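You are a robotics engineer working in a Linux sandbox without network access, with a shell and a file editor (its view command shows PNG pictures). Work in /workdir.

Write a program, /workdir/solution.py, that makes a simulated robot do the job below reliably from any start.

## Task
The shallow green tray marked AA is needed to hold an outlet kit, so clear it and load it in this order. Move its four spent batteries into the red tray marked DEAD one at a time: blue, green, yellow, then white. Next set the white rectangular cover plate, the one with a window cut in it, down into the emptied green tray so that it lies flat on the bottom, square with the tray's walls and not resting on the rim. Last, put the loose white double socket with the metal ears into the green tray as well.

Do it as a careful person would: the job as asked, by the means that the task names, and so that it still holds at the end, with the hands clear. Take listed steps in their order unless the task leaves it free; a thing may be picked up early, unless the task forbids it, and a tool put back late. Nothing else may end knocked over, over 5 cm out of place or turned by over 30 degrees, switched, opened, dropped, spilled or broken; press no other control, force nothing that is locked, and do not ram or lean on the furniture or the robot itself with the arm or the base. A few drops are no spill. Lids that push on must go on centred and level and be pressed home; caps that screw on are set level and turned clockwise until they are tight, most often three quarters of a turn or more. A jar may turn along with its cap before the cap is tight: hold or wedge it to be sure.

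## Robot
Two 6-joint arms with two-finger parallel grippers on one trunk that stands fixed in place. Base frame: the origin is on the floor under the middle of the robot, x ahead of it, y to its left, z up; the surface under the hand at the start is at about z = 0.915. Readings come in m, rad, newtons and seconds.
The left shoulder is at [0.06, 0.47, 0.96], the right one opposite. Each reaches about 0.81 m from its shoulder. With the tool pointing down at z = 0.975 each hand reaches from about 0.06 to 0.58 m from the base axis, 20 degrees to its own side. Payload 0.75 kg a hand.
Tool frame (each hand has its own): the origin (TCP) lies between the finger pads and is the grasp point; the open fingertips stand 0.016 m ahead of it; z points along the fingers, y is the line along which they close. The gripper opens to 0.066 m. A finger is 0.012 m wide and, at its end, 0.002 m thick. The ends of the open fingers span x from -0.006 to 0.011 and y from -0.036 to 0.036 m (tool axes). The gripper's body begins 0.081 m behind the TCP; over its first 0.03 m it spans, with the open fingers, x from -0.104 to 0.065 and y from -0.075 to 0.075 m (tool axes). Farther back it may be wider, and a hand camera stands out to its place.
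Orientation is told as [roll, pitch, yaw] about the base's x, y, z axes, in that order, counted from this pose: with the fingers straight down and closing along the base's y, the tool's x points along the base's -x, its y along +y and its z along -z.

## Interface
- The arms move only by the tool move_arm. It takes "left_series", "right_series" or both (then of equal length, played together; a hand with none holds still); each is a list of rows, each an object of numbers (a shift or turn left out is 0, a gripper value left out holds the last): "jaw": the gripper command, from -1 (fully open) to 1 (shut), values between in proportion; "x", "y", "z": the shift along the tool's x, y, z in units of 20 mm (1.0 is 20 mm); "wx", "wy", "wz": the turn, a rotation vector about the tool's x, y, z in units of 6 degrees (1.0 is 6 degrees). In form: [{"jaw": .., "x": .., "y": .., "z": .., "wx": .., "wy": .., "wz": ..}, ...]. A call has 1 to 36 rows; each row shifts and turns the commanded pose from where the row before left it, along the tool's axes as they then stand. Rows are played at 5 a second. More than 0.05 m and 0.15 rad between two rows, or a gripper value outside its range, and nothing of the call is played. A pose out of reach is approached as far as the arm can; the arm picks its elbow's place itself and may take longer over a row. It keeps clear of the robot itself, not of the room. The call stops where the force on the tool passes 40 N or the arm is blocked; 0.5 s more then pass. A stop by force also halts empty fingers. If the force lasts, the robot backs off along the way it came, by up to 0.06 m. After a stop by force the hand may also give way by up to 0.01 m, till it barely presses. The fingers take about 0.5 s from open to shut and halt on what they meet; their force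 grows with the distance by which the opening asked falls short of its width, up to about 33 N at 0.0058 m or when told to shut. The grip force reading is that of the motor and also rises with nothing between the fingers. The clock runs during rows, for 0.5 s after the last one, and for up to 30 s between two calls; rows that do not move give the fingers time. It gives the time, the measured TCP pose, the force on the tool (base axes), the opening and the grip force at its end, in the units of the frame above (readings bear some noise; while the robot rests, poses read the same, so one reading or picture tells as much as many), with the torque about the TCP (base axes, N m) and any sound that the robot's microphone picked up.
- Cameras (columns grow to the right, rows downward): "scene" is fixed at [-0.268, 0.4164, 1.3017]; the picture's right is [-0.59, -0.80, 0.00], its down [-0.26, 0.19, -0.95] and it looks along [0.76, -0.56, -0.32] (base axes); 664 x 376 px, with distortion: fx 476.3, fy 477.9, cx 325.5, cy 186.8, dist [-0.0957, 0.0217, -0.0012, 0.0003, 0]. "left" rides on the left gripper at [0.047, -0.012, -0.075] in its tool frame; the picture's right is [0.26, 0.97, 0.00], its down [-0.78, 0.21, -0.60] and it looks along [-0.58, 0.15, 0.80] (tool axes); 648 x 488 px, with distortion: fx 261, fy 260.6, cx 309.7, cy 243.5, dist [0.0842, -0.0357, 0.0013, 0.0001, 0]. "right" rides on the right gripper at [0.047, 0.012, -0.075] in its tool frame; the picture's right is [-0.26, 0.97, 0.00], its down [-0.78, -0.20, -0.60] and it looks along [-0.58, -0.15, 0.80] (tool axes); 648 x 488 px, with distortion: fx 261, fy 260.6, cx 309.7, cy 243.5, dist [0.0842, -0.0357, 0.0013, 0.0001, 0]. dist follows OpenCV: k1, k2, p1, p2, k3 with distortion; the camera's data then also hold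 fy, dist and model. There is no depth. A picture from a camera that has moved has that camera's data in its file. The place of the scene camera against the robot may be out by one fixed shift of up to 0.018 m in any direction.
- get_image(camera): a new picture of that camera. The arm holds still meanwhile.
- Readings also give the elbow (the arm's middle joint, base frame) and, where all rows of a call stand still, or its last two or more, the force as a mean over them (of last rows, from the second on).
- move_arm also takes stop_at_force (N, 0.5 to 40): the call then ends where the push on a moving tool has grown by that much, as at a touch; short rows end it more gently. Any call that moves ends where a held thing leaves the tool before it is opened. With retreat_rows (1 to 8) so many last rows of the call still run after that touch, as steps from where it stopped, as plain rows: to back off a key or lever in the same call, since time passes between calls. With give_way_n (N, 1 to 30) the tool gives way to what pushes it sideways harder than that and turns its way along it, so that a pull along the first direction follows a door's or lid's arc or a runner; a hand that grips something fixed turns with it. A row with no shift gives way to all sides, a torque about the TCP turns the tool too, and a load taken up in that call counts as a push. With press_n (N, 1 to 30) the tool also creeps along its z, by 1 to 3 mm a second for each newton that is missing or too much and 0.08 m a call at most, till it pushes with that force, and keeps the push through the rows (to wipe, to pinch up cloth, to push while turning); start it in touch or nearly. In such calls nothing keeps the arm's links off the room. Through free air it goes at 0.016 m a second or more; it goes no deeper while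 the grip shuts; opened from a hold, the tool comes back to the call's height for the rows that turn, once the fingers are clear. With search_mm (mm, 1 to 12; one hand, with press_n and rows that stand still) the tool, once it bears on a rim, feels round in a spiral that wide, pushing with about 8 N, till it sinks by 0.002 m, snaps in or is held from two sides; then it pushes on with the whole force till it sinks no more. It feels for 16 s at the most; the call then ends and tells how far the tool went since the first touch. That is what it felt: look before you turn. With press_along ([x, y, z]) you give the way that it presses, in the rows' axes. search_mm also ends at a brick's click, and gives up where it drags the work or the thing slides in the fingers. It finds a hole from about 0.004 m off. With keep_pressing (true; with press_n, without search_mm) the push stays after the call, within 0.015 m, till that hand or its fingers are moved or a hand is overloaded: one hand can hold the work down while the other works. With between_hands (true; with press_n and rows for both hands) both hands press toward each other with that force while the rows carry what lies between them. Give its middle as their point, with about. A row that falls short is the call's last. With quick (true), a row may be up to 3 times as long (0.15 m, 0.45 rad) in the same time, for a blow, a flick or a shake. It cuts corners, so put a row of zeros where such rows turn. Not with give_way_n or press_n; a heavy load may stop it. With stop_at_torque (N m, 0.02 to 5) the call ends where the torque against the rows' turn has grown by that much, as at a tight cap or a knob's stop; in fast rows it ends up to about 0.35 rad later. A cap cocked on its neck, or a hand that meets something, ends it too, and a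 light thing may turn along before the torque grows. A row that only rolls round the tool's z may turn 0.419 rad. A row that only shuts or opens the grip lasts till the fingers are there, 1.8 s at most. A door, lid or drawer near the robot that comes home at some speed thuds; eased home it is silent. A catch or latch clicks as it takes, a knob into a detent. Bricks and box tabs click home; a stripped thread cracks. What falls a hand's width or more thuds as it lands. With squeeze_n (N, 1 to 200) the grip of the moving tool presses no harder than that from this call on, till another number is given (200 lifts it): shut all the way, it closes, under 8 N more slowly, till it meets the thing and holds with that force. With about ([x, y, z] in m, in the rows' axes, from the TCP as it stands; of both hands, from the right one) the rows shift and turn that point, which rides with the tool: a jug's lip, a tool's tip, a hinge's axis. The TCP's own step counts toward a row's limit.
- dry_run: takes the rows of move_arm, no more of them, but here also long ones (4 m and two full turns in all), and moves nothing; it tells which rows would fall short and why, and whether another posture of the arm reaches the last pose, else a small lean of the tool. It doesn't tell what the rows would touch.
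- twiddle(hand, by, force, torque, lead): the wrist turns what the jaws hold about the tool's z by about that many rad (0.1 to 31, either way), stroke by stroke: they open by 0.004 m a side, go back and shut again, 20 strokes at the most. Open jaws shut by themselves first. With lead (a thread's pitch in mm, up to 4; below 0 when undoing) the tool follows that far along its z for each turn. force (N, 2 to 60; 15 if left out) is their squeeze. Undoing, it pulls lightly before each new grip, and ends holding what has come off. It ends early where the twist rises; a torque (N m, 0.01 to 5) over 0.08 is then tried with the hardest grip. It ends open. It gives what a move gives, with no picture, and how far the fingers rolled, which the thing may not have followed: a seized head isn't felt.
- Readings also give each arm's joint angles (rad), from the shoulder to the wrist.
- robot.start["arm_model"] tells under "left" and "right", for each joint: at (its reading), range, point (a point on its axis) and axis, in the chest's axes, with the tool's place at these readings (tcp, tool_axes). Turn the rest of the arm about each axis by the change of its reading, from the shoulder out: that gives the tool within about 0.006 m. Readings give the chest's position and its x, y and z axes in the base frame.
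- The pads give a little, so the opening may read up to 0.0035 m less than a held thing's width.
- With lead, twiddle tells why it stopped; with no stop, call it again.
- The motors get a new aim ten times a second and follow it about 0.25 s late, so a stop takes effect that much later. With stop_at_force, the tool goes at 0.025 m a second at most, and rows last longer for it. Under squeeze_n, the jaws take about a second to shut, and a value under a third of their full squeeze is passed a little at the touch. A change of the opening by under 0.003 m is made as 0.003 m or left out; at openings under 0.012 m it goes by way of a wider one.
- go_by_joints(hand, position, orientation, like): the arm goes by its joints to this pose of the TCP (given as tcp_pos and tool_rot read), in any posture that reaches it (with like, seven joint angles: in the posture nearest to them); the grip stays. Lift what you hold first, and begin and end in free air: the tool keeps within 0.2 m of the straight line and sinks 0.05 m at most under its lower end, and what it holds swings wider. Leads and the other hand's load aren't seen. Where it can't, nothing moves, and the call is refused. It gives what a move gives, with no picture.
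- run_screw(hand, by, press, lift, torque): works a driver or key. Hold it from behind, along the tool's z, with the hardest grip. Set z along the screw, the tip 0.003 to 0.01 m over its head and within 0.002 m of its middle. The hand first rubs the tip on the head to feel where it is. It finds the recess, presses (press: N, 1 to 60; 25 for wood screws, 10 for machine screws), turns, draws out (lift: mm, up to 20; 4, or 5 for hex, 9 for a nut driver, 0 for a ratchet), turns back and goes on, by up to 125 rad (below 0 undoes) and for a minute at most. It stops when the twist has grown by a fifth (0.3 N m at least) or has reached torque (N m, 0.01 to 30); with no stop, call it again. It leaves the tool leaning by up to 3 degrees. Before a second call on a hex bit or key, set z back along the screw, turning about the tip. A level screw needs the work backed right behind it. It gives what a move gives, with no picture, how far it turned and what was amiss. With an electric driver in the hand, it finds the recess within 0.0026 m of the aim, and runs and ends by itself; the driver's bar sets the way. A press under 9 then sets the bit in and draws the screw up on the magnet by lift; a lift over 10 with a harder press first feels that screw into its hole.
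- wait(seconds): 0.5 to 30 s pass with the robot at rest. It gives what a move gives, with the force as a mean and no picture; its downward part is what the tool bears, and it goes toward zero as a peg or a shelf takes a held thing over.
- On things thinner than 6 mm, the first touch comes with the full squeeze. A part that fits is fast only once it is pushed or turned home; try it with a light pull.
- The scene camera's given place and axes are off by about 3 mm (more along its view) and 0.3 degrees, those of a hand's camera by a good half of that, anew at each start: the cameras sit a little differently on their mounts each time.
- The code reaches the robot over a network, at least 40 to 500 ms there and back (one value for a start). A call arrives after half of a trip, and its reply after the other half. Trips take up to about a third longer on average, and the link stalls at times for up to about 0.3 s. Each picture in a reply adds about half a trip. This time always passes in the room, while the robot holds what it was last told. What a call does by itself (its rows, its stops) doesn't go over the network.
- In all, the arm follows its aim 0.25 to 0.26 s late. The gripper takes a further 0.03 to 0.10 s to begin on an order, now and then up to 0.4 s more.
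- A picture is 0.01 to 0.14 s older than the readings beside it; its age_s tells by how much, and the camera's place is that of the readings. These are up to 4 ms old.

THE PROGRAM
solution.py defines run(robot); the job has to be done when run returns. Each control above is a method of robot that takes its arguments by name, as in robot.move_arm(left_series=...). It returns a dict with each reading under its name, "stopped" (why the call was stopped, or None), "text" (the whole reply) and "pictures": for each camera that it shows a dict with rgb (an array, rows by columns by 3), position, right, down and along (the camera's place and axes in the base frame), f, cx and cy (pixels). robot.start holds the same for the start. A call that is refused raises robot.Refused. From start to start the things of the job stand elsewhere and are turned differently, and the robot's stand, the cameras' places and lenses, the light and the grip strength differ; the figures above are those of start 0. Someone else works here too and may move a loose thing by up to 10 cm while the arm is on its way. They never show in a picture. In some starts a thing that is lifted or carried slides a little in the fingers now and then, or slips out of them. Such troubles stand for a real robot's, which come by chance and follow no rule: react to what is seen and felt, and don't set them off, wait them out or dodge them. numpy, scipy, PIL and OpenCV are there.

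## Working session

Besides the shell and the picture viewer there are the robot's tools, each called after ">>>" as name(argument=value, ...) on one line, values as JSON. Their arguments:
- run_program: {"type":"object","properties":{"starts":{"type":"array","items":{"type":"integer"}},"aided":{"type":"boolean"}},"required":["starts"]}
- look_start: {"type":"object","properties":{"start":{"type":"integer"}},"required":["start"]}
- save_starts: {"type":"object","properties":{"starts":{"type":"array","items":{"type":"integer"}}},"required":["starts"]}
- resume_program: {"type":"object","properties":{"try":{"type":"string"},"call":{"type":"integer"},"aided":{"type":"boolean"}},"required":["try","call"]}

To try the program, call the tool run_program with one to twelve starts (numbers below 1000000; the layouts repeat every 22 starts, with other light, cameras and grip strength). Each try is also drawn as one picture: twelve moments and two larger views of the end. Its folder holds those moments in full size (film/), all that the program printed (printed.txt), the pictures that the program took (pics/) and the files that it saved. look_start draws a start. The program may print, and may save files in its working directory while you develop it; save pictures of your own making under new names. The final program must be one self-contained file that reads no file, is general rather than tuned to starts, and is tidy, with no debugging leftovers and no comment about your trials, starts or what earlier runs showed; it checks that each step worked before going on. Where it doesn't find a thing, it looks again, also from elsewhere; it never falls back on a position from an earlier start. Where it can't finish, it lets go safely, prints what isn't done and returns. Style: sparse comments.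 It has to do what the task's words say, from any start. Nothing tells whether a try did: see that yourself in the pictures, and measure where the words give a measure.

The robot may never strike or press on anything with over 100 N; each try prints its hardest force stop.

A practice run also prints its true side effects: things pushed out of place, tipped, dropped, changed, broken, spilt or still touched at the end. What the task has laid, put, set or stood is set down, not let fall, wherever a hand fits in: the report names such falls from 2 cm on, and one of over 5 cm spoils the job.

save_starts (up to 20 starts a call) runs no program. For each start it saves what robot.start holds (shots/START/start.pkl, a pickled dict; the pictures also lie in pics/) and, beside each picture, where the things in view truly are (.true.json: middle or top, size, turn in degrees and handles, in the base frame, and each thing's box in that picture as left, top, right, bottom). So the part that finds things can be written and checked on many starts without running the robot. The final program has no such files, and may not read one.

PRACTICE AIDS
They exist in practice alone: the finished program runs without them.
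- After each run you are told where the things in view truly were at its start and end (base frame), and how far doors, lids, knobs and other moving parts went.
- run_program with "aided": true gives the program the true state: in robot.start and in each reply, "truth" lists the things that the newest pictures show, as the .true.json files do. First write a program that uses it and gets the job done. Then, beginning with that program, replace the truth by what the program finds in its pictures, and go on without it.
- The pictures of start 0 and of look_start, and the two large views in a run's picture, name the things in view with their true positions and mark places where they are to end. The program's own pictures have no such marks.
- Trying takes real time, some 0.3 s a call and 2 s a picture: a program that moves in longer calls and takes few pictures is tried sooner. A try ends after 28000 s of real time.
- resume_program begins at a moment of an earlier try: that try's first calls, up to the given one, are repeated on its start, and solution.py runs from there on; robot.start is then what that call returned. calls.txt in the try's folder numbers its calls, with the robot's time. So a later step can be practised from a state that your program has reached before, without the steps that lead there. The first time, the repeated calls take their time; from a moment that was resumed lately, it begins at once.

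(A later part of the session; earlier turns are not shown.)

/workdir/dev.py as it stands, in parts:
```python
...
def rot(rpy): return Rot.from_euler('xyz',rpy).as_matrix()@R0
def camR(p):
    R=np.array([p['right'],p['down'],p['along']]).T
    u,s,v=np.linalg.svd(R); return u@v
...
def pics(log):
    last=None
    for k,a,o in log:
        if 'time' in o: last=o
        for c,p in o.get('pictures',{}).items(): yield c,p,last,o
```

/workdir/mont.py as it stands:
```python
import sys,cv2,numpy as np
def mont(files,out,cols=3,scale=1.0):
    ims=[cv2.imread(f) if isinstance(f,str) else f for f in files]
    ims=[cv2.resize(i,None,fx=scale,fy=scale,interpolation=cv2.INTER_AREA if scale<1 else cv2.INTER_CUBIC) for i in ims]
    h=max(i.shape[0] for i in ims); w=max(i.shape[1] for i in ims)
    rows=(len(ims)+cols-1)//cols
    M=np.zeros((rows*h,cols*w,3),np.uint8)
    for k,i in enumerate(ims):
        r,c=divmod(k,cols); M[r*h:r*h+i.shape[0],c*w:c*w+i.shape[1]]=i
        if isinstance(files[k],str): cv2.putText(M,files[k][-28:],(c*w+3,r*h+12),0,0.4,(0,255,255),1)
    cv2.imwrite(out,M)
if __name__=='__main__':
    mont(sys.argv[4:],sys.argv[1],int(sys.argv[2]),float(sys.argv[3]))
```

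```bash
cd /workdir; cat >> dev.py <<'E'
IDX=[0,1,3,4,5,6]
def expm(v): return cv2.Rodrigues(np.asarray(v,float))[0]
def logm(R): return Rot.from_matrix(R).as_rotvec()
class Kin:
    def __init__(s,st,h):
        m=st['arm_model'][h]; c=np.array([0,0,.96])
        s.q0=np.array(m['at'])[IDX]; s.pt=np.array(m['point'])[IDX]+c; ax=np.array(m['axis'])[IDX]; s.ax=ax/np.linalg.norm(ax,axis=1)[:,None]
        s.p=np.array(m['tcp'])+c; R=np.array(m['tool_axes']).T; u,_,v=np.linalg.svd(R); s.R=u@v
    def fk(s,q,jac=False):
        R=np.eye(3);t=np.zeros(3);A=[];P=[]
        for i in range(6):
            A.append(R@s.ax[i]);P.append(R@s.pt[i]+t)
            E=expm(s.ax[i]*(q[i]-s.q0[i])); t=t+R@(s.pt[i]-E@s.pt[i]); R=R@E
        p=R@s.p+t
        if jac:
            A=np.array(A);P=np.array(P); return p,R@s.R,np.vstack([np.cross(A,p-P).T,A.T])
        return p,R@s.R
    def ik(s,p,R,q):
        q=np.array(q,float)
        for i in range(30):
            a,B,J=s.fk(q,True); e=np.r_[p-a,logm(R@B.T)]
            q+=np.linalg.solve(J.T@J+1e-8*np.eye(6),J.T@e)
        return q
E
cat > t1.py <<'E'
from dev import *
np.set_printoptions(linewidth=200,suppress=True)
L=pickle.load(open('runs/004_start5/log.pkl','rb'))
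st=L[0][2]
for h in('left',):
    K=Kin(st,h);qp=K.q0
    print(np.degrees(logm(K.R@rot(st[h+'_tool_rot']).T)),np.degrees(logm(K.R.T@rot(st[h+'_tool_rot']).T)))
    E=[];TAU=[]
    for k,a,o in L:
        if k=='move' and a[0]==h:
            q=np.array(o[h+'_joint angles'])[IDX]; p,R,J=K.fk(q,True)
            qc=K.ik(a[1],a[2],q)
            tau=-J.T@np.r_[o[h+'_ft_force'],o[h+'_ft_torque']]
            print('fk',((p-o[h+'_tcp_pos'])*1000).round(1),'dq',((q-qp)*1000).round(0).astype(int),'cmd-q',((qc-q)*1000).round(0).astype(int),'tau',tau.round(2));qp=q
            E.append(qc-q);TAU.append(tau)
    E=np.array(E);TAU=np.array(TAU)
    for j in range(6):
        c=np.polyfit(TAU[:,j],E[:,j],1);print(j,1/c[0],c[1]*1000,np.std(E[:,j]-np.polyval(c,TAU[:,j]))*1000)
E
python3 t1.py
```

```text
[0.01686672 0.00607666 0.01569279] [ 0.01604327 -0.80754873  0.01284237]
fk [ 0.   0.4 -0.1] dq [-100  358 -375   67  255 -593] cmd-q [  0  15 -14   1   6   0] tau [-0.06 -1.5  -5.5   0.3  -3.22 -0.11]
fk [0.2 0.4 0.2] dq [ 120  320 -473  -30  -14  283] cmd-q [  3  15 -22  -3   8   2] tau [-0.22 -3.32 -6.14 -0.09 -5.64  0.11]
fk [0.1 0.2 0. ] dq [ 194   17   40  -33 -131  178] cmd-q [  3   0   4  -4 -11   3] tau [ 0.62 -2.03 -4.64  0.15 -4.62  0.07]
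fk [ 0.2  0.1 -0.2] dq [-599 -401  792  -10 -203 -602] cmd-q [  0 -26   1  -5   5   1] tau [-0.04  0.48  5.31 -0.13  3.64  0.01]
fk [-0.2  0.  -0.5] dq [ 529  412 -522    8 -249 -124] cmd-q [ 4  1 -2 -1 -9 -4] tau [ 0.2  -4.07 -8.    0.05 -5.86 -0.04]
fk [ 0.4  0.3 -0.5] dq [  0   5 -10   0   1  -5] cmd-q [  4  -4   8  -1 -10   1] tau [-0.07 -2.74 -5.66 -0.13 -4.23 -0.04]
fk [ 0.4  0.4 -0.5] dq [0 0 0 0 0 0] cmd-q [  4  -4   8  -1 -10   1] tau [-0.12 -2.56 -5.32 -0.16 -4.   -0.07]
fk [0.5 0.3 0.2] dq [ 0  0 -2  0  0  0] cmd-q [  4  -4  10  -1 -10   1] tau [ 0.65 -1.58 -4.68  0.18 -3.9  -0.07]
fk [ 0.3  0.4 -0.4] dq [  0   0  28   0 -29   0] cmd-q [  4  -8  23  -1 -18   1] tau [ 0.    3.13  3.51 -0.11  1.66 -0.06]
fk [ 0.4  0.4 -0.5] dq [  0   0  35   0 -35   0] cmd-q [  4 -10  25  -1 -18   1] tau [ 0.5   3.37  3.83  0.1   1.82 -0.03]
fk [-0.3 -0.2 -0. ] dq [2 0 0 0 7 0] cmd-q [  2 -10   7  -1  -7   1] tau [ 0.05 -1.35 -2.93 -0.06 -2.02 -0.01]
fk [-0.2  0.1 -0.1] dq [ 0  0 -9  0 16  0] cmd-q [ 2 -8 -3 -1 -6  1] tau [-0.03 -3.93 -6.59 -0.07 -4.31 -0.08]
fk [0.1 0.1 0.2] dq [-3  0 -2  0  1 -4] cmd-q [-2 -8 -1  0 -7 -2] tau [-0.02 -3.35 -5.82 -0.04 -3.86 -0.07]
fk [ 0.1 -0.  -0. ] dq [-7  0 -1  0  0 -7] cmd-q [-2 -9  1  1 -7 -2] tau [-0.59 -1.6  -2.91 -0.18 -2.02 -0.02]
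fk [-0.1 -0.4 -0.5] dq [ 3  2 -6  0  4  0] cmd-q [  2 -10   6   0 -11   5] tau [-0.04 -3.57 -6.8   0.   -4.75  0.04]
fk [ 0.1 -0.2 -0.5] dq [ 7  0 -1  0  0  7] cmd-q [  2 -10   7  -1 -11   5] tau [ 0.2  -3.27 -5.88  0.01 -4.08  0.03]
fk [ 0.4 -0.1  0.4] dq [  0   8 -28   0  12   0] cmd-q [ 2  1  2 -1 -9  5] tau [-0.28 -3.97 -7.96 -0.12 -5.84  0.04]
fk [ 0.1  0.3 -0.8] dq [  0  18 -28   0  12   0] cmd-q [ 2  2 -5 -1 -5  5] tau [ 0.27 -4.28 -8.06  0.05 -5.92  0.04]
fk [0.  0.7 0. ] dq [ 0 -2  9 -1 -3  0] cmd-q [  2 -15  21   0 -18   5] tau [0.91 3.4  4.78 0.27 2.91 0.05]
fk [0.6 0.2 0.3] dq [  0   0  34   0 -16   0] cmd-q [  2 -34  20   0 -16   5] tau [ 0.03  2.62  6.59 -0.07  5.14 -0.01]
fk [-0.2  0.1 -0.1] dq [    2     2  -125    -2   107 -1077] cmd-q [  0 -17  10   1  -8   0] tau [ 0.28  1.8   3.44  0.09  2.59 -0.06]
fk [-0.4 -0.4 -0. ] dq [   2    0   -7    2    7 1564] cmd-q [ -2 -16  16   0 -14   7] tau [-0.4   0.13  0.13 -0.21 -0.04  0.04]
fk [ 0.3  0.1 -0.4] dq [  -2    0    5    0   -4 1047] cmd-q [  0 -17  13   1 -11   7] tau [-0.32 -1.76 -2.33 -0.09 -1.46  0.05]
fk [ 0.1  0.3 -0. ] dq [   19     7    72   -12  -524 -1509] cmd-q [ -3   4   1   6 -12  -3] tau [-0.54 -1.85 -4.61 -0.08 -3.81  0.03]
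fk [0.2 0.2 0.2] dq [ 0  3 -2  0  0 -2] cmd-q [ -3   1   3   6 -12  -1] tau [ 0.06 -1.63 -4.93  0.06 -4.22 -0.02]
fk [0.1 0.3 0.2] dq [0 0 0 0 0 0] cmd-q [ -3   1   3   6 -12  -1] tau [ 0.13 -1.76 -4.7   0.09 -3.9   0.03]
fk [0.  0.3 0.1] dq [0 0 0 0 0 0] cmd-q [ -3   1   3   6 -12  -1] tau [-0.81 -1.23 -4.16 -0.11 -3.63  0.05]
fk [-0.1  0.   0.2] dq [-408 -855 1108   17  355   79] cmd-q [  3 -18  10  -7   4   6] tau [-0.51  0.6   5.23 -0.45  3.4  -0.04]
fk [-0.1 -0.1  0.1] dq [   0   -5    7   -4    0 1560] cmd-q [  3 -14   4  -2   3  16] tau [-0.11 -0.35  2.14 -0.18  1.8   0.03]
fk [-0.3 -0.6 -0. ] dq [   73   752 -1108    -1   352 -2533] cmd-q [ 1  0 -1 -3 -2  3] tau [ 0.17 -3.5  -7.32 -0.07 -5.37 -0.06]
fk [0.  0.1 0.2] dq [-473 -939  839    5  100 1088] cmd-q [ 11 -18   5  -7  10  22] tau [-0.24  0.31  4.24 -0.2   2.67  0.05]
0 433.22057106083065 1.6166304511344876 2.719821949621187
1 -375.55606897373315 -10.478139935557081 8.576852244603346
2 781.8610442579084 8.46912587568118 7.698745118305526
3 144.34048676452804 -0.22689361326266386 3.006672120471117
4 12317.900974854072 -7.236386085099 7.496859001114685
5 24.906808052303106 2.9864015272607083 4.695921310457133
```

```bash
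cd /workdir; python3 - <<'E'
d=open('dev.py').read()
kin=d[d.index('IDX=['):]
open('probe2_head.py','w').write('''import numpy as np, pickle, time, cv2
from scipy.spatial.transform import Rotation as Rot
R0=np.diag([-1.,1,-1])
def rot(rpy): return Rot.from_euler('xyz',rpy).as_matrix()@R0
def rpy(R): return [float(v) for v in Rot.from_matrix(R@R0).as_euler('xyz')]
def ori(yaw,tilt=0,az=0):
    a=np.radians(az)
    return Rot.from_rotvec(np.radians(tilt)*np.array([np.sin(a),-np.cos(a),0])).as_matrix()@rot([0,0,np.radians(yaw)])
def row(a,b):
    d=a[1].T@(b[0]-a[0])/.02; w=logm(a[1].T@b[1])/np.radians(6)
    return dict(zip(('x','y','z','wx','wy','wz'),map(float,np.r_[d,w])))
LOG=[]
'''+kin)
E
cat probe2_head.py > solution.py; cat >> solution.py <<'E'
def run(robot):
    st=robot.start; LOG.append(('start',None,st))
    H=(('left',1),('right',-1))
    K={h:Kin(st,h) for h,s in H}; cmd={};Q={}
    print(robot.dry_run(left_series=[{'x':0.0}]))
    print(robot.dry_run(left_series=[{'x':-10.0},{'x':-10.0}]))
    for P,yaw,tilt in(([.36,.28,1.03],30,0),([.47,.2,1.03],35,0),([.50,.12,1.06],38,8)):
        for h,s in H:
            p=np.array(P)*[1,s,1];R=ori(-s*yaw,tilt,-s*yaw)
            o=robot.go_by_joints(hand=h,position=list(map(float,p)),orientation=rpy(R),like=st[h+'_joint angles'])
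            print(o['time'],h,((o[h+'_tcp_pos']-p)*1000).round(1),o[h+'_joint angles'],o['stopped'])
            cmd[h]=(p,R);Q[h]=K[h].ik(p,R,np.array(o[h+'_joint angles'])[IDX])
        LOG.append(('gbj',dict(Q),o))
        seq=[0,8,16,24,32,40,48,48,48,40,32,24,16,8,0,-8,-16,-24,-32,-40,-40,-40,-32,-24,-16,-8,0,8,16,48,-40,0]
        for i,d in enumerate(seq):
            kw={};qc={}
            for h,s in H:
                qc[h]=Q[h]+d*1e-3*np.array([.5,1,-1,1,1,1]);b=K[h].fk(qc[h]);kw[h+'_series']=[row(cmd[h],b)] if i<29 else None
                if i>=29:
                    rows=[];a=cmd[h]
                    for f in(1/3,2/3,1):
                        c=K[h].fk(Q[h]+(seq[i-1]+(d-seq[i-1])*f)*1e-3*np.array([.5,1,-1,1,1,1]));rows.append(row(a,c));a=c
                    kw[h+'_series']=rows
                cmd[h]=b
            o=robot.move_arm(**kw);LOG.append(('jm',qc,o))
            if i%3==0:
                for h,s in H: LOG.append(('pic',h,robot.get_image(camera=h)))
    pickle.dump(LOG,open('log.pkl','wb'))
E
```

```text
(no output)
```

>>> run_program(starts=[1], aided=true)

```text
start 1: the program crashed; ended at 66 s after 115 calls; force stops 0; side effects: none; picture: runs/005_start1/film.png
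truly, at the start (base frame, m): AA battery middle [0.387, -0.073, 0.926], turned 119.0 degrees; parts bin middle [0.415, 0.195, 0.935], turned -16.0 degrees; AA battery middle [0.412, -0.06, 0.926], turned 119.0 degrees; AA battery middle [0.436, -0.046, 0.926], turned 119.0 degrees; AA battery middle [0.461, -0.032, 0.926], turned 119.0 degrees; cover plate middle [0.482, -0.211, 0.917], turned -37.0 degrees; aa bin top [0.422, -0.053, 0.919], turned 29.0 degrees; spare outlet middle [0.311, 0.096, 0.928], turned 78.0 degrees; parts bin middle [0.422, -0.053, 0.926], turned 29.0 degrees; nine volt battery middle [0.58, -0.19, 0.923], turned -90.0 degrees; outlet tester middle [0.581, -0.067, 0.933], turned -70.0 degrees; wiring box middle [0.59, 0.2, 0.95], turned -5.0 degrees; battery tester slider middle [0.62, 0.038, 0.942], slid to -0.0 (shut 0.0, open 0.024); splicing stand middle [0.61, -0.34, 0.932], turned -10.0 degrees; battery tester middle [0.63, 0.08, 0.93], turned -90.0 degrees; smoke alarm test button middle [0.67, -0.23, 0.945], slid to -0.0 (shut 0.0, open 0.003)
truly, at the end (base frame, m): AA battery middle [0.387, -0.073, 0.926], turned 119.0 degrees; parts bin middle [0.415, 0.195, 0.935], turned -16.0 degrees; AA battery middle [0.412, -0.06, 0.926], turned 119.0 degrees; AA battery middle [0.436, -0.046, 0.926], turned 119.0 degrees; cover plate middle [0.482, -0.211, 0.917], turned -37.0 degrees; aa bin top [0.422, -0.053, 0.919], turned 29.0 degrees; spare outlet middle [0.311, 0.096, 0.928], turned 78.0 degrees; parts bin middle [0.422, -0.053, 0.926], turned 29.0 degrees; wiring box middle [0.59, 0.2, 0.95], turned -5.0 degrees; nine volt battery middle [0.58, -0.19, 0.923], turned -90.0 degrees; outlet tester middle [0.581, -0.067,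 0.933], turned -70.0 degrees; smoke alarm test button middle [0.67, -0.23, 0.945], slid to -0.0 (shut 0.0, open 0.003); voltage pen middle [0.576, 0.357, 0.925], turned -86.0 degrees; splicing stand middle [0.61, -0.34, 0.932], turned -10.0 degrees; battery tester middle [0.63, 0.08, 0.93], turned -90.0 degrees; battery tester slider middle [0.62, 0.038, 0.942], slid to -0.0 (shut 0.0, open 0.024)
truly, parts that move: battery tester slider slides from 0 (shut) to 24 (open) mm: -0 at the start, -0 to -0 on the way, -0 at the end; smoke alarm test button slides from 0 (shut) to 3 (open) mm: -0 at the start, -0 to -0 on the way, -0 at the end; label printer print key slides from 0 (shut) to 3 (open) mm: -0 at the start, -0 to -0 on the way, -0 at the end
, 'yaw': -37.0, 'tilt': 0, 'foot_top_z': [0.915, 0.92]}, {'name': 'aa bin', 'top': [0.422, -0.053, 0.919], 'size': [0.114, 0.074], 'yaw': 29.0}, {'name': 'spare outlet', 'centre': [0.311, 0.096, 0.928], 'size': [0.034, 0.104, 0.026], 'yaw': 78.0, 'tilt': 0, 'foot_top_z': [0.915, 0.941]}, {'name': 'parts bin', 'centre': [0.422, -0.053, 0.926], 'size': [0.13, 0.09, 0.022], 'yaw': 29.0, 'tilt': 0, 'foot_top_z': [0.915, 0.937]}, {'name': 'nine volt battery', 'centre': [0.58, -0.19, 0.923], 'size': [0.048, 0.026, 0.017], 'yaw': -90.0, 'tilt': 0, 'foot_top_z': [0.915, 0.932]}, {'name': 'outlet tester', 'centre': [0.581, -0.067, 0.933], 'size': [0.036, 0.036, 0.079], 'yaw': -70.0, 'tilt': 90, 'foot_top_z': [0.915, 0.951]}, {'name': 'wiring box', 'centre': [0.59, 0.2, 0.95], 'size': [0.057, 0.095, 0.07], 'yaw': -5.0, 'tilt': 0, 'foot_top_z': [0.915, 0.985]}, {'name': 'battery tester slider', 'centre': [0.62, 0.038, 0.942], 'handles': [[0.62, 0.03, 0.948]], 'moves': 'slides', 'axis': [0.0, 1.0, 0.0], 'now': -0.0, 'shut_open': [0.0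, 0.024]}, {'name': 'splicing stand', 'centre': [0.61, -0.34, 0.932], 'size': [0.13, 0.05, 0.034], 'yaw': -10.0, 'tilt': 0, 'foot_top_z': [0.915, 0.949]}, {'name': 'battery tester', 'centre': [0.63, 0.08, 0.93], 'size': [0.13, 0.075, 0.03], 'yaw': -90.0, 'tilt': 0, 'foot_top_z': [0.915, 0.945]}, {'name': 'smoke alarm test button', 'centre': [0.67, -0.23, 0.945], 'handles': [[0.67, -0.23, 0.948]], 'moves': 'slides', 'axis': [0.0, 0.0, -1.0], 'now': -0.0, 'shut_open': [0.0, 0.003]}], 'pictures': {}}
2.2 left [  1.6  -2.4 -11.4] [0.567, 0.028, 0.0, 1.676, 0.002, 1.475, 0.042] None
3.6 right [  0.5   2.7 -11.1] [0.571, 0.024, 0.0, 1.679, -0.002, 1.475, 0.049] None
34.8 left [-1.1  1.5 -6.9] [0.581, 0.492, 0.0, 0.99, 0.0, 1.681, -0.021] None
36.4 right [-0.8 -1.9 -6.7] [0.579, 0.489, 0.0, 0.995, 0.0, 1.674, -0.024] None
Traceback (most recent call last):
  File "solution.py", line 45, in run
    o=robot.go_by_joints(hand=h,position=list(map(float,p)),orientation=rpy(R),like=st[h+'_joint angles'])
Refused: it found no way there; nothing moved
```

```bash
cd /workdir; head -2 runs/005_start1/printed.txt | sed "s/'truth'.*//" | cut -c1-900; python3 - <<'E'
s=open('solution.py').read()
s=s.replace("def run(robot):","def run(robot):\n    try: run2(robot)\n    finally: pickle.dump(LOG,open('log.pkl','wb'))\ndef run2(robot):")
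s=s.replace("([.50,.12,1.06],38,8)","([.57,.16,1.08],31,12)")
s='\n'.join(l for l in s.split('\n') if 'dry_run' not in l)
open('solution.py','w').write(s)
E
```

```text
{'stopped': None, 'text': 'every row is in reach', 'every row is in reach': '', 
{'stopped': None, 'text': 'left hand would fall short: row 1, 2 (row 1: joint 5 at its end (1 is at the shoulder); short by 0.171 m and 0.0 rad; no clear posture reaches the last pose from here)', 'left hand would fall short': 'row 1, 2 (row 1: joint 5 at its end (1 is at the shoulder); short by 0.171 m and 0.0 rad; no clear posture reaches the last pose from here)', 
```

>>> run_program(starts=[1,10])

```text
start 1: the program crashed; ended at 66 s after 113 calls; force stops 0; side effects: none; picture: runs/006_start1/film.png
truly, at the start (base frame, m): AA battery middle [0.387, -0.073, 0.926], turned 119.0 degrees; parts bin middle [0.415, 0.195, 0.935], turned -16.0 degrees; AA battery middle [0.412, -0.06, 0.926], turned 119.0 degrees; AA battery middle [0.436, -0.046, 0.926], turned 119.0 degrees; AA battery middle [0.461, -0.032, 0.926], turned 119.0 degrees; cover plate middle [0.482, -0.211, 0.917], turned -37.0 degrees; aa bin top [0.422, -0.053, 0.919], turned 29.0 degrees; spare outlet middle [0.311, 0.096, 0.928], turned 78.0 degrees; parts bin middle [0.422, -0.053, 0.926], turned 29.0 degrees; nine volt battery middle [0.58, -0.19, 0.923], turned -90.0 degrees; outlet tester middle [0.581, -0.067, 0.933], turned -70.0 degrees; wiring box middle [0.59, 0.2, 0.95], turned -5.0 degrees; battery tester slider middle [0.62, 0.038, 0.942], slid to -0.0 (shut 0.0, open 0.024); splicing stand middle [0.61, -0.34, 0.932], turned -10.0 degrees; battery tester middle [0.63, 0.08, 0.93], turned -90.0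 degrees; smoke alarm test button middle [0.67, -0.23, 0.945], slid to -0.0 (shut 0.0, open 0.003)
truly, at the end (base frame, m): AA battery middle [0.387, -0.073, 0.926], turned 119.0 degrees; parts bin middle [0.477, 0.193, 0.935], turned -17.0 degrees; AA battery middle [0.412, -0.06, 0.926], turned 119.0 degrees; AA battery middle [0.436, -0.046, 0.926], turned 119.0 degrees; cover plate middle [0.482, -0.211, 0.917], turned -37.0 degrees; aa bin top [0.422, -0.053, 0.919], turned 29.0 degrees; spare outlet middle [0.311, 0.096, 0.928], turned 78.0 degrees; parts bin middle [0.422, -0.053, 0.926], turned 29.0 degrees; wiring box middle [0.59, 0.2, 0.95], turned -5.0 degrees; nine volt battery middle [0.58, -0.19, 0.923], turned -90.0 degrees; outlet tester middle [0.581, -0.067, 0.933], turned -70.0 degrees; smoke alarm test button middle [0.67, -0.23, 0.945], slid to -0.0 (shut 0.0, open 0.003); voltage pen middle [0.576, 0.357, 0.925], turned -86.0 degrees; splicing stand middle [0.61, -0.34, 0.932], turned -10.0 degrees; battery tester middle [0.63, 0.08, 0.93], turned -90.0 degrees; battery tester slider middle [0.62, 0.038, 0.942], slid to -0.0 (shut 0.0, open 0.024)
truly, parts that move: battery tester slider slides from 0 (shut) to 24 (open) mm: -0 at the start, -0 to -0 on the way, -0 at the end; smoke alarm test button slides from 0 (shut) to 3 (open) mm: -0 at the start, -0 to -0 on the way, -0 at the end; label printer print key slides from 0 (shut) to 3 (open) mm: -0 at the start, -0 to -0 on the way, -0 at the end
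2.1 left [  1.8  -2.  -11.6] [0.565, 0.028, 0.0, 1.676, 0.002, 1.477, 0.044] None
3.5 right [  0.8   2.8 -11.2] [0.571, 0.028, 0.0, 1.676, -0.002, 1.478, 0.052] None
34.4 left [-1.6  1.6 -6.6] [0.581, 0.485, 0.0, 1.0, 0.0, 1.672, -0.024] None
36.0 right [-0.5 -1.8 -6.2] [0.579, 0.489, 0.0, 0.993, 0.002, 1.674, -0.024] None
Traceback (most recent call last):
  File "solution.py", line 37, in run
    try: run2(robot)
         ~~~~^^^^^^^
  File "solution.py", line 46, in run2
    o=robot.go_by_joints(hand=h,position=list(map(float,p)),orientation=rpy(R),like=st[h+'_joint angles'])
Refused: it found no way there; nothing moved

start 10: the program crashed; ended at 63 s after 113 calls; force stops 0; side effects: none; picture: runs/006_start10/film.png
truly, at the start (base frame, m): AA battery middle [0.45, 0.085, 0.926], turned 41.0 degrees; parts bin middle [0.403, 0.287, 0.935], turned 57.0 degrees; AA battery middle [0.468, 0.064, 0.926], turned 41.0 degrees; AA battery middle [0.487, 0.043, 0.926], turned 41.0 degrees; AA battery middle [0.505, 0.022, 0.926], turned 41.0 degrees; cover plate middle [0.344, -0.138, 0.917], turned 125.0 degrees; aa bin top [0.477, 0.055, 0.919], turned -49.0 degrees; spare outlet middle [0.344, 0.096, 0.928], turned -3.0 degrees; parts bin middle [0.477, 0.055, 0.926], turned -49.0 degrees; outlet tester middle [0.581, -0.067, 0.933], turned -70.0 degrees; nine volt battery middle [0.58, -0.19, 0.923], turned -90.0 degrees; wiring box middle [0.59, 0.2, 0.95], turned -5.0 degrees; battery tester slider middle [0.62, 0.038, 0.942], slid to -0.0 (shut 0.0, open 0.024); battery tester middle [0.63, 0.08, 0.93], turned -90.0 degrees; voltage pen middle [0.576, 0.357, 0.925], turned -86.0 degrees
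truly, at the end (base frame, m): AA battery middle [0.45, 0.085, 0.926], turned 41.0 degrees; parts bin middle [0.403, 0.287, 0.935], turned 57.0 degrees; AA battery middle [0.468, 0.064, 0.926], turned 41.0 degrees; AA battery middle [0.487, 0.043, 0.926], turned 41.0 degrees; AA battery middle [0.505, 0.022, 0.926], turned 41.0 degrees; cover plate middle [0.344, -0.138, 0.917], turned 125.0 degrees; aa bin top [0.477, 0.055, 0.919], turned -49.0 degrees; spare outlet middle [0.344, 0.096, 0.928], turned -3.0 degrees; parts bin middle [0.477, 0.055, 0.926], turned -49.0 degrees; wiring box middle [0.59, 0.2, 0.95], turned -5.0 degrees; nine volt battery middle [0.58, -0.19, 0.923], turned -90.0 degrees; outlet tester middle [0.581, -0.067, 0.933], turned -70.0 degrees; smoke alarm test button middle [0.67, -0.23, 0.945], slid to -0.0 (shut 0.0, open 0.003); voltage pen middle [0.576, 0.357, 0.925], turned -86.0 degrees; splicing stand middle [0.61, -0.34, 0.932], turned -10.0 degrees; battery tester middle [0.63, 0.08, 0.93], turned -90.0 degrees
truly, parts that move: battery tester slider slides from 0 (shut) to 24 (open) mm: -0 at the start, -0 to -0 on the way, -0 at the end; label printer print key slides from 0 (shut) to 3 (open) mm: -0 at the start, -0 to -0 on the way, -0 at the end; smoke alarm test button slides from 0 (shut) to 3 (open) mm: -0 at the start, -0 to -0 on the way, -0 at the end; voltage pen power key slides from 0 (shut) to 3 (open) mm: -0 at the start, -0 to -0 on the way, -0 at the end
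1.5 left [  0.9  -2.6 -11.6] [0.569, 0.028, 0.0, 1.677, 0.0, 1.477, 0.047] None
3.2 right [  1.1   2.4 -11.8] [0.569, 0.031, 0.0, 1.676, -0.002, 1.478, 0.049] None
32.7 left [-0.8  1.4 -5.7] [0.581, 0.489, 0.0, 0.991, 0.0, 1.677, -0.024] None
34.2 right [-0.7 -2.6 -5.9] [0.578, 0.485, 0.0, 0.998, 0.0, 1.672, -0.024] None
Traceback (most recent call last):
  File "solution.py", line 37, in run
    try: run2(robot)
         ~~~~^^^^^^^
  File "solution.py", line 46, in run2
    o=robot.go_by_joints(hand=h,position=list(map(float,p)),orientation=rpy(R),like=st[h+'_joint angles'])
Refused: it found no way there; nothing moved
```

```bash
cd /workdir; python3 -c "import matplotlib; print(matplotlib.__version__)"; cat > t1.py <<'E'
from dev import *
np.set_printoptions(linewidth=250,suppress=True)
for r,h in(('006_start1','left'),('006_start10','right')):
    L=pickle.load(open(f'runs/{r}/log.pkl','rb'))
    st=L[0][2]
    K=Kin(st,h);E=[];Q=[];T=[]
    for k,a,o in L:
        if k=='jm':
            q=np.array(o[h+'_joint angles'])[IDX]
            p,R,J=K.fk(q,True)
            E.append(a[h]-q);Q.append(q);T.append(-J.T@np.r_[o[h+'_ft_force'],o[h+'_ft_torque']])
    E=np.array(E).reshape(-1,32,6);Q=np.array(Q).reshape(-1,32,6);T=np.array(T).reshape(-1,32,6)
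    print(r,h)
    seq=[0,8,16,24,32,40,48,48,48,40,32,24,16,8,0,-8,-16,-24,-32,-40,-40,-40,-32,-24,-16,-8,0,8,16,48,-40,0]
    f=lambda v:''.join('%4d'%x for x in np.round(v))
    print('seq ',f(seq))
    for b in range(2):
        for j in range(6):
            print('e',b,j,f(E[b,:,j]*1000))
        for j in (1,2):print('t',b,j,f(T[b,:,j]*10))
E
python3 t1.py
```

```text
006_start1 left
seq     0   8  16  24  32  40  48  48  48  40  32  24  16   8   0  -8 -16 -24 -32 -40 -40 -40 -32 -24 -16  -8   0   8  16  48 -40   0
e 0 0   -1   1   3   2   2   1   2   2   2  -2  -3   0  -2  -6  -1  -2  -3  -5  -5  -4  -4  -4  -2   0   3   3   0   1   0   3  -2   4
e 0 1  -35 -27 -19 -11  -3   0   1  -1  -1  -9 -17 -25 -33 -36 -37 -36 -37 -36 -38 -37 -37 -37 -29 -21 -13  -5  -2   1   0   1 -39   1
e 0 2    4  -6 -14 -18 -16 -19 -16 -14 -14  -6   2   4   5   5   4   7   8   5   5   6   6   6  -4 -12 -13 -11 -13 -16 -17 -18   7 -17
e 0 3   -2   5   4   3   4   5   4   3   3  -4  -6  -6  -3  -1  -7  -5  -4  -3  -4  -3  -3  -3   5   2   0   2   3   5   4   1  -5   2
e 0 4   -6   0   8   8   4  10   6   4   4  -4  -5  -6  -6  -5  -6  -9 -10  -5  -6  -9  -7  -7   1   7   6   2   1   6   5   9 -11   3
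e 0 5   -4   4   2   5   2   7   2   2   2  -4  -1  -2  -2 -10   0   2  -6  -5  -1  -7  -7  -7  -1   0   3   8   0   4   2   8   0   5
t 0 1   -3  -9  -6 -21 -12 -13 -12 -12  -9  -5  14   9   6   2   3   4   1   4   3   5   2   1  -5 -11 -22 -14 -12 -11 -12 -11   3 -12
t 0 2   43   6   0 -46 -54 -56 -57 -49 -46 -27  33  45  52  52  54  54  54  55  51  57  52  49  23  -9 -49 -55 -53 -55 -53 -54  51 -55
e 1 0    1   1   2   2   3   3   2   2   2  -2  -4  -3  -5   0  -3  -3  -5  -2  -1  -3  -2  -2   2   3   3   0   1   3   2   2  -5   4
e 1 1   -1   0  -4  -3  -6  -1  -2  -4  -4 -13 -21 -29 -37 -45 -52 -46 -45 -49 -49 -53 -48 -48 -38 -30 -22 -14  -6  -3   1  -4 -50  -8
e 1 2  -20 -21 -16 -16 -13 -18 -19 -17 -17  -9  -1   5   5   7   5  -3  -4   4   4  12   6   6  -5 -13 -21 -20 -23 -15 -22 -15  10 -11
e 1 3   -2   1   2   5   4   5   6   4   4   2  -1   0   0  -6  -3  -5   0  -5  -4  -5  -3  -3   1   0   1   1   7   1   4   6   0   0
e 1 4    7   8   4   5   1   5   6   4   4   0  -8  -7  -8  -9  -7  -3   0  -7  -6 -14  -9  -9   3   9  12   8   9   5   9   3  -9   0
e 1 5    1   5   1   5   1   4   5   5   5  -3   0  -7  -1  -2  -6  -2  -7   1  -3   1   1   1   0   5   9   1   8   2   4   7  -8   1
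t 1 1  -19 -27 -23 -33 -23 -17 -27 -21 -27   6   1  24  24   9  -6  23  19   1   9  11  24  16  17  11 -10 -31 -33 -32 -26 -30  17 -32
t 1 2  -51 -69 -69 -73 -63 -53 -67 -62 -60   2  -4  49  52  50  35  76  71  45  57  59  76  68  65  53   5 -56 -66 -72 -65 -73  72 -68
006_start10 right
seq     0   8  16  24  32  40  48  48  48  40  32  24  16   8   0  -8 -16 -24 -32 -40 -40 -40 -32 -24 -16  -8   0   8  16  48 -40   0
e 0 0   -5  -1   1   2   2   3   2   2   2  -2  -3  -3  -6  -4  -3   1  -1  -1  -4  -6  -4  -4   0   4   4   3   4   3   0   2  -4   2
e 0 1  -39 -31 -23 -15  -7  -4   1   1   1  -7 -15 -23 -31 -36 -39 -34 -34 -36 -32 -35 -35 -35 -25 -17  -9  -1   0   4   0   6 -37   1
e 0 2    6  -2 -10 -15 -12 -10 -14 -14 -14  -5   0   4   0   3   6   3   3   4  -2  -1  -1  -1  -9 -17 -15 -14 -12 -18 -14 -20   0 -20
e 0 3    2   5   4   3   6   3   1   1   1  -5  -5  -6  -1  -1  -2  -6  -6  -7   1  -2  -2  -2   1   0  -2   1   0   6   6   6  -5   3
e 0 4   -9   0   3   4   4   3   6   6   4  -4  -3  -8  -2  -5  -9  -5  -6  -5  -3  -4  -2  -2   6   7   6   4   3   7   3   9   0  13
e 0 5   -7   1  -2   5   0   7   2   2   2  -6  -3  -6  -5  -1  -4   4  -4  -1  -2  -2  -2  -2   3   4   1   6   3   8   0   2  -2   5
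t 0 1    0   3 -18 -19 -10 -11 -12  -8  -7  -6  10   9   1  -2   1  -3   0  -1  -1   1  -7   0 -11 -21 -15 -16  -8  -8 -10  -7   1 -10
t 0 2   46  45 -25 -32 -41 -47 -50 -44 -41 -27  30  34  43  45  50  44  47  46  45  44  32  34  17 -31 -37 -46 -47 -46 -46 -47  49 -45
e 1 0    3   1   2   4  -1   0   0   0   0  -2  -2  -1  -3   0  -3  -1  -2  -4  -6  -5  -5  -5  -1   1   0   2   1   3   0   0  -5   3
e 1 1   -1  -2  -8  -7  -2  -6   0  -2  -2 -10 -18 -26 -34 -42 -48 -51 -50 -51 -49 -44 -43 -43 -35 -25 -17 -11  -6  -7  -2  -7 -51  -8
e 1 2  -18 -17  -9  -9 -15 -12 -20 -17 -17  -7   1  -5  -9  -7   1   4   2   3   0  -4  -6  -6 -14 -20 -14  -3 -11 -12 -15  -8   1 -13
e 1 3    0   6   4   3   8   7   6   6   6  -4  -5  -4  -5  -8   0  -6  -7  -3  -1  -2  -2  -2   3   2   7   1   3   1   7   6  -3   2
e 1 4    7   8   2   0   6   7   8   6   4  -4  -6   0   2   1  -5  -8  -6  -7  -4   0   0   0  -1   7   7  -5   2   3   4   1  -2   3
e 1 5   -5   2   4   9   0   4   7   7   7   2   0  -3   1   0  -5   1  -1  -6  -2  -4  -4  -4   4   1   2   0   2   9   1   0  -3   4
t 1 1  -25 -25 -20 -22 -17 -26 -20 -25 -18   5   8   7  18  13  -2   8  -1  15  12  11   8  11 -34 -12 -26 -29  -3 -22 -28 -27  10 -24
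t 1 2  -59 -64 -60 -63 -51 -62 -52 -61 -56  -2   6  28  60  61  32  54  42  65  60  63  60  61 -31  -2 -47 -66 -29 -61 -64 -64  63 -59Traceback (most recent call last):
  File "<string>", line 1, in <module>
    import matplotlib; print(matplotlib.__version__)
    ^^^^^^^^^^^^^^^^^
ModuleNotFoundError: No module named 'matplotlib'
```

```bash
cd /workdir; cat > slam.py <<'E'
from dev import *
from scipy.optimize import least_squares
ZT=.915
class View:
    def __init__(s,c,p,last=None):
        s.h=c;s.p=p;s.rgb=p['rgb'];s.Rr=camR(p);s.cr=np.array(p['position'],float);s.R=s.Rr.copy();s.c=s.cr.copy();s.last=last
        s.K=np.array([[p['f'],0,p['cx']],[0,p['fy'],p['cy']],[0,0,1]]);s.D=np.array(p['dist'],float)
        f=s.rgb.astype(np.float32);s.g=f.mean(2)
        b=cv2.GaussianBlur(f,(0,0),1.5);mx=b.max(2);mn=b.min(2)
        ok=((mx-mn)<.3*mx+8)&(mn<245)
        s.ok=cv2.erode(ok.astype(np.uint8),np.ones((5,5),np.uint8))
    def proj(s,X): return proj(s.p,X,s.R,s.c)
    def rays(s,u):
        n=cv2.undistortPointsIter(np.asarray(u,float).reshape(-1,1,2),s.K,s.D,None,None,(3,30,1e-6)).reshape(-1,2)
        return np.c_[n,np.ones(len(n))]
    def hit(s,u,z=ZT):
        d=s.rays(u)@s.R.T; return s.c+d*((z-s.c[2])/d[:,2])[:,None]
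    def maps(s,x0,y0,nx,ny,res,z=ZT):
        X=np.empty((nx,ny,3),np.float32);X[...,0]=(x0+res*np.arange(nx))[:,None];X[...,1]=(y0+res*np.arange(ny))[None];X[...,2]=z
        u,d=s.proj(X);u[d<.01]=-10
        dist=np.linalg.norm(X-s.c,axis=2)
        return u.astype(np.float32),dist
    def tex(s,G):
        u,dist=s.maps(*G)
        g=cv2.remap(s.g,u,None,cv2.INTER_LINEAR);m=cv2.remap(s.ok,u,None,cv2.INTER_NEAREST)
        m&=(dist**2/(s.c[2]-ZT)/260<.0026)
        g=np.log(g+20);t=cv2.GaussianBlur(g,(0,0),.8)-cv2.GaussianBlur(g,(0,0),4)
        return np.clip(t,-.2,.2),m
def match(A,B,rad,P=24,step=16):
    (a,ma),(b,mb)=A,B;m=cv2.erode(ma&mb,np.ones((P+1,P+1),np.uint8));out=[];h=P//2
    for i in range(h+rad,a.shape[0]-h-rad-1,step):
        for j in range(h+rad,a.shape[1]-h-rad-1,step):
            if not m[i,j]: continue
            t=a[i-h:i+h+1,j-h:j+h+1]
            if np.median(np.abs(t))<.012: continue
            r=cv2.matchTemplate(b[i-h-rad:i+h+rad+1,j-h-rad:j+h+rad+1],t,cv2.TM_CCOEFF_NORMED)
            y,x=np.unravel_index(r.argmax(),r.shape)
            if r[y,x]<.7 or min(x,y)==0 or max(x,y)==2*rad: continue
            H=np.array([[r[y+1,x]+r[y-1,x]-2*r[y,x],0],[0,r[y,x+1]+r[y,x-1]-2*r[y,x]]]);H[0,1]=H[1,0]=(r[y+1,x+1]+r[y-1,x-1]-r[y+1,x-1]-r[y-1,x+1])/4
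            if np.linalg.eigvalsh(-H)[0]<.04: continue
            d=-np.linalg.solve(H,[(r[y+1,x]-r[y-1,x])/2,(r[y,x+1]-r[y,x-1])/2])
            out.append((i,j,i+y-rad+d[0],j+x-rad+d[1]))
    out=np.array(out,np.float32).reshape(-1,4)
    if len(out)<10: return out[:0]
    H,k=cv2.findHomography(out[:,:2],out[:,2:],cv2.RANSAC,.7)
    return out[k.ravel()>0] if H is not None and k.sum()>=10 else out[:0]
G=(.18,-.6,420,800,.0015)
def tcp_of(v):
    return v.cr+v.Rr@(np.array([.012*.967-.047*.255 if v.h=='left' else .047*.255-.012*.967,-.006,.09]))
def ba(V,M,iters=8):
    n=len(V)
    for it in range(iters):
        H=np.zeros((6*n,6*n));g=np.zeros(6*n);res=[]
        for i,v in enumerate(V):
            t0=tcp_of(v);arm=v.R@v.Rr.T@(t0-v.cr)
            r=np.r_[(v.c+arm-t0)/.005,logm(v.R@v.Rr.T)/.06];J=np.zeros((6,6));J[:3,:3]=np.eye(3)/.005;J[:3,3:]=np.cross(np.eye(3),arm).T/.005;J[3:,3:]=np.eye(3)/.06
            H[6*i:6*i+6,6*i:6*i+6]+=J.T@J;g[6*i:6*i+6]+=J.T@r
        for i,j,ra,rb in M:
            a,b=V[i],V[j];d=ra@a.R.T;lam=(ZT-a.c[2])/d[:,2];X=a.c+d*lam[:,None]
            Pm=np.eye(3)[None]-d[:,:,None]/d[:,2,None,None]*np.array([0,0,1.])
            sk=lambda v:np.cross(np.eye(3)[None],v[:,None,:]).transpose(0,2,1)
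            JX=np.concatenate([Pm,Pm@sk(X-a.c)],2)
            q=(X-b.c)@b.R;r=q[:,:2]/q[:,2:]-rb[:,:2]
            Jq=np.zeros((len(q),2,3));Jq[:,0,0]=Jq[:,1,1]=1/q[:,2];Jq[:,:,2]=-q[:,:2]/q[:,2:]**2;Jq=Jq@b.R.T
            J=np.concatenate([Jq@JX,-Jq,-Jq@sk(X-b.c)],2)
            sg=np.hypot(.3/260,.0003/q[:,2]);e=np.linalg.norm(r,axis=1)/sg;w=1/sg/np.sqrt(1+(e/(2 if it>2 else 30))**2);res.append(e)
            J=(J*w[:,None,None]).reshape(-1,12);r=(r*w[:,None]).ravel();k=np.r_[6*i:6*i+6,6*j:6*j+6]
            H[np.ix_(k,k)]+=J.T@J;g[k]+=J.T@r
        d=-np.linalg.solve(H,g).reshape(n,6)
        for v,x in zip(V,d): v.c=v.c+x[:3];v.R=expm(x[3:])@v.R
    return np.median(np.concatenate(res))
def solve(V,maxp=10):
    rng=np.random.default_rng(0)
    for rad in(16,6,3):
        T=[v.tex(G) for v in V];M=[]
        S=np.array([t[1][::6,::6].ravel() for t in T],float);O=S@S.T
        pairs=set()
        for i in range(len(V)):
            o=O[i]*rng.uniform(.3,1,len(V));o[i]=0
            for j in np.argsort(-o)[:maxp]:
                if j!=i: pairs.add((min(i,j),max(i,j)))
        cnt=np.zeros(len(V),int)
        for i,j in pairs:
            m=match(T[i],T[j],rad,20,10)
            if len(m):
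                W=lambda u:np.c_[G[0]+u[:,0]*G[4],G[1]+u[:,1]*G[4],np.full(len(u),ZT)]
                ra=(W(m[:,:2])-V[i].c)@V[i].R;rb=(W(m[:,2:])-V[j].c)@V[j].R
                M.append((i,j,ra/ra[:,2:],rb/rb[:,2:]));cnt[i]+=len(m);cnt[j]+=len(m)
        print(rad,len(M),ba(V,M),cnt.min(),np.median(cnt))
    for v,c in zip(V,cnt): v.cnt=c
def load(r):
    L=pickle.load(open(f'runs/{r}/log.pkl','rb'))
    return L,[View(c,p,last) for c,p,last,o in pics(L) if c!='scene']
if __name__=='__main__':
    import sys
    np.set_printoptions(linewidth=200,suppress=True)
    for r in sys.argv[1:]:
        L,V=load(r);solve(V)
        pickle.dump([(v.R,v.c,v.cnt) for v in V],open(f'v/{r}.pose','wb'))
E
time python3 slam.py 003_start0 004_start5 006_start1 006_start10
cat > t1.py <<'E'
from slam import *
import sys
np.set_printoptions(linewidth=200,suppress=True)
for r in sys.argv[1:]:
    L,V=load(r)
    for v,(R,c,n) in zip(V,pickle.load(open(f'v/{r}.pose','rb'))):
        t0=tcp_of(v);t=c+R@v.Rr.T@(t0-v.cr);s=1 if v.h=='left' else -1
        az=np.arctan2(t0[1]-s*.47,t0[0]-.06);A=expm([0,0,az])
        print(v.h[0],n,'q',np.array(v.last[v.h+'_joint angles'])[IDX].round(2),'dp',(A.T@(t-t0)*1000).round(1),'dr',np.degrees(A.T@logm(R@v.Rr.T)).round(2))
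E
python3 t1.py 004_start5
```

```text
16 50 0.40439468079988655 0 178.0
6 52 0.3328934512169187 0 183.0
3 51 0.2972993646208052 0 160.0
16 390 0.3471914758535918 103 1198.0
6 400 0.23331842976103356 189 1310.0
3 390 0.24392622181678061 190 1254.0
16 299 0.28617740167089384 361 1693.0
6 292 0.25227356963788344 471 1772.0
3 307 0.2555300785124719 464 1827.0
16 306 0.20241567425244475 593 1725.5
6 302 0.17194602190446318 642 1753.0
3 316 0.16706604449694243 605 1781.5
r 2272 q [1.07 0.63 0.34 0.   2.19 1.07] dp [ 0.4 -1.5 -1.2] dr [-1.04  0.96 -2.72]
l 961 q [ 0.85 -0.08  1.39  0.    1.84  0.85] dp [ 1.2 -2.3  1.9] dr [-3.71 -0.35  1.89]
l 782 q [0.75 0.28 1.01 0.07 2.1  0.26] dp [ 0.9 -0.6  2.2] dr [-3.3  -0.3   1.77]
l 1936 q [0.87 0.6  0.54 0.04 2.09 0.54] dp [-0.5 -0.   1.4] dr [-3.36 -0.35  1.35]
l 2519 q [1.07 0.62 0.58 0.   1.96 0.72] dp [-1.6 -0.6  1. ] dr [-3.5  -0.37  1.56]
l 418 q [ 0.47  0.22  1.37 -0.    1.75  0.12] dp [ 3.4 -3.2  1.5] dr [-3.67 -0.27  2.88]
l 1133 q [ 1.    0.63  0.85  0.    1.5  -0.01] dp [-2.5 -1.   1.7] dr [-4.27 -0.38  2.49]
l 1656 q [ 1.    0.63  0.84  0.    1.5  -0.01] dp [-2.5 -1.2  1.6] dr [-4.24 -0.35  2.51]
l 1655 q [ 1.    0.63  0.86  0.    1.48 -0.01] dp [-2.3 -0.9  1.7] dr [-4.24 -0.36  2.62]
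l 1433 q [ 1.    0.63  0.9   0.    1.44 -0.01] dp [-2.4 -1.2  1.7] dr [-4.24 -0.32  2.74]
l 1499 q [ 1.    0.63  0.9   0.    1.45 -0.01] dp [-2.1 -1.   2.1] dr [-4.22 -0.32  2.76]
l 1554 q [ 1.    0.63  0.89  0.    1.46 -0.01] dp [-2.  -1.   1.6] dr [-4.23 -0.35  2.73]
l 1580 q [ 1.    0.63  0.89  0.    1.46 -0.02] dp [-2.2 -1.1  1.7] dr [-4.21 -0.33  2.7 ]
l 1368 q [ 0.99  0.63  0.89  0.    1.46 -0.02] dp [-2.1 -1.1  1.9] dr [-4.21 -0.3   2.73]
l 1271 q [ 0.99  0.63  0.88  0.    1.47 -0.02] dp [-2.2 -1.   1.9] dr [-4.24 -0.35  2.68]
l 1457 q [ 1.    0.63  0.88  0.    1.47 -0.02] dp [-2.  -1.1  1.6] dr [-4.23 -0.36  2.7 ]
l 1833 q [ 1.    0.64  0.85  0.    1.48 -0.02] dp [-2.4 -1.1  1.7] dr [-4.24 -0.36  2.64]
l 1153 q [ 1.    0.66  0.82  0.    1.49 -0.02] dp [-2.3 -1.1  1.6] dr [-4.24 -0.33  2.57]
l 1500 q [ 1.    0.66  0.83  0.    1.49 -0.02] dp [-2.4 -1.1  1.8] dr [-4.23 -0.31  2.61]
l 1203 q [ 1.    0.66  0.87  0.    1.47 -0.02] dp [-2.2 -1.3  1.9] dr [-4.19 -0.31  2.77]
l 755 q [ 1.    0.66  0.74  0.    1.58 -1.09] dp [-3.7  0.4  1.5] dr [-4.47 -0.18  2.18]
l 1302 q [1.   0.66 0.74 0.   1.59 0.47] dp [-1.6 -1.2  1.8] dr [-4.12 -0.38  2.26]
l 1079 q [1.   0.66 0.74 0.   1.58 1.52] dp [-0.8  0.4  1.9] dr [-4.01 -0.36  2.3 ]
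l 471 q [ 1.02  0.67  0.81 -0.01  1.06  0.01] dp [-3.4  1.3  1.2] dr [-5.19 -0.53  2.07]
l 352 q [ 0.61 -0.18  1.92  0.01  1.41  0.09] dp [ 2.6 -3.8  2.2] dr [-4.03 -0.34  3.51]
l 232 q [ 0.61 -0.19  1.92  0.    1.41  1.65] dp [ 4.5 -2.6  2.5] dr [-3.82 -0.34  3.52]
l 324 q [ 0.69  0.56  0.82  0.    1.77 -0.89] dp [-1.  -0.5  1.2] dr [-4.07 -0.24  2.17]
r 1579 q [0.74 0.27 1.02 0.07 2.09 0.26] dp [ 1.   0.5 -0.5] dr [-1.63  1.01 -2.25]
r 2062 q [0.87 0.6  0.53 0.04 2.09 0.54] dp [ 0.3 -0.7 -0.8] dr [-1.25  1.01 -2.5 ]
r 3028 q [1.07 0.61 0.58 0.   1.94 0.72] dp [ 0.9 -2.  -0.7] dr [-1.13  0.96 -2.5 ]
r 451 q [0.46 0.2  1.38 0.   1.75 0.11] dp [-0.9  1.8 -0. ] dr [-1.65  0.83 -2.05]
r 1545 q [ 1.    0.62  0.85  0.    1.5  -0.01] dp [ 0.4 -2.1 -0.7] dr [-0.89  0.76 -2.17]
r 1563 q [ 1.    0.62  0.84  0.    1.5  -0.01] dp [ 0.4 -2.1 -0.9] dr [-0.89  0.76 -2.18]
r 1260 q [ 1.    0.62  0.87  0.    1.47 -0.01] dp [ 0.1 -1.8 -0.7] dr [-0.88  0.77 -2.14]
r 1446 q [ 1.    0.62  0.91  0.    1.44 -0.01] dp [ 0.4 -2.  -0.7] dr [-0.92  0.79 -2.12]
r 1312 q [ 1.    0.62  0.91  0.    1.44 -0.01] dp [ 0.5 -2.1 -0.8] dr [-0.9   0.78 -2.11]
r 1370 q [ 1.    0.62  0.89  0.    1.46 -0.01] dp [ 0.4 -1.7 -0.7] dr [-0.9   0.78 -2.16]
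r 1094 q [ 1.    0.62  0.89  0.    1.46 -0.02] dp [ 0.3 -2.1 -0.6] dr [-0.87  0.8  -2.09]
r 1096 q [ 0.99  0.62  0.89  0.01  1.46 -0.02] dp [ 0.2 -1.9 -0.5] dr [-0.87  0.8  -2.11]
r 1122 q [ 0.99  0.62  0.88  0.01  1.46 -0.02] dp [ 0.3 -2.  -0.8] dr [-0.85  0.8  -2.1 ]
r 1608 q [ 1.    0.62  0.88  0.01  1.46 -0.02] dp [ 0.4 -1.9 -0.8] dr [-0.87  0.81 -2.12]
r 1248 q [ 1.    0.64  0.86  0.01  1.48 -0.02] dp [ 0.2 -2.  -0.7] dr [-0.86  0.79 -2.11]
r 1245 q [ 1.    0.65  0.82  0.01  1.49 -0.02] dp [ 0.4 -2.1 -0.7] dr [-0.85  0.78 -2.12]
r 1301 q [ 1.    0.65  0.84  0.01  1.48 -0.02] dp [ 0.1 -1.8 -0.6] dr [-0.89  0.79 -2.11]
r 1018 q [ 1.    0.65  0.88  0.01  1.46 -0.02] dp [ 0.3 -2.1 -0.7] dr [-0.96  0.82 -2.12]
r 814 q [ 1.    0.65  0.76  0.    1.57 -1.09] dp [ 0.3 -1.8 -0.8] dr [-0.85  0.86 -2.22]
r 1023 q [1.   0.65 0.75 0.   1.58 0.47] dp [ 0.1 -2.  -0.8] dr [-0.97  0.84 -2.3 ]
r 1138 q [1.   0.65 0.74 0.   1.58 1.52] dp [ 0.1 -2.  -0.7] dr [-0.88  0.97 -2.26]
r 190 q [ 1.02  0.66  0.82 -0.    1.05  0.  ] dp [-0.3 -2.2 -2.5] dr [-0.21  0.71 -1.95]
r 563 q [ 0.6  -0.19  1.92  0.01  1.41  0.07] dp [ 0.8  1.8 -0.2] dr [-1.31  0.87 -1.87]
r 363 q [ 0.6  -0.2   1.93  0.01  1.42  1.64] dp [0.4 1.6 0.1] dr [-1.25  0.98 -1.87]
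r 1017 q [ 0.68  0.55  0.84  0.    1.75 -0.89] dp [-1.1 -0.1 -0.7] dr [-1.05  0.76 -2.26]
real	2m41.893s
user	2m32.177s
sys	0m2.505s
```

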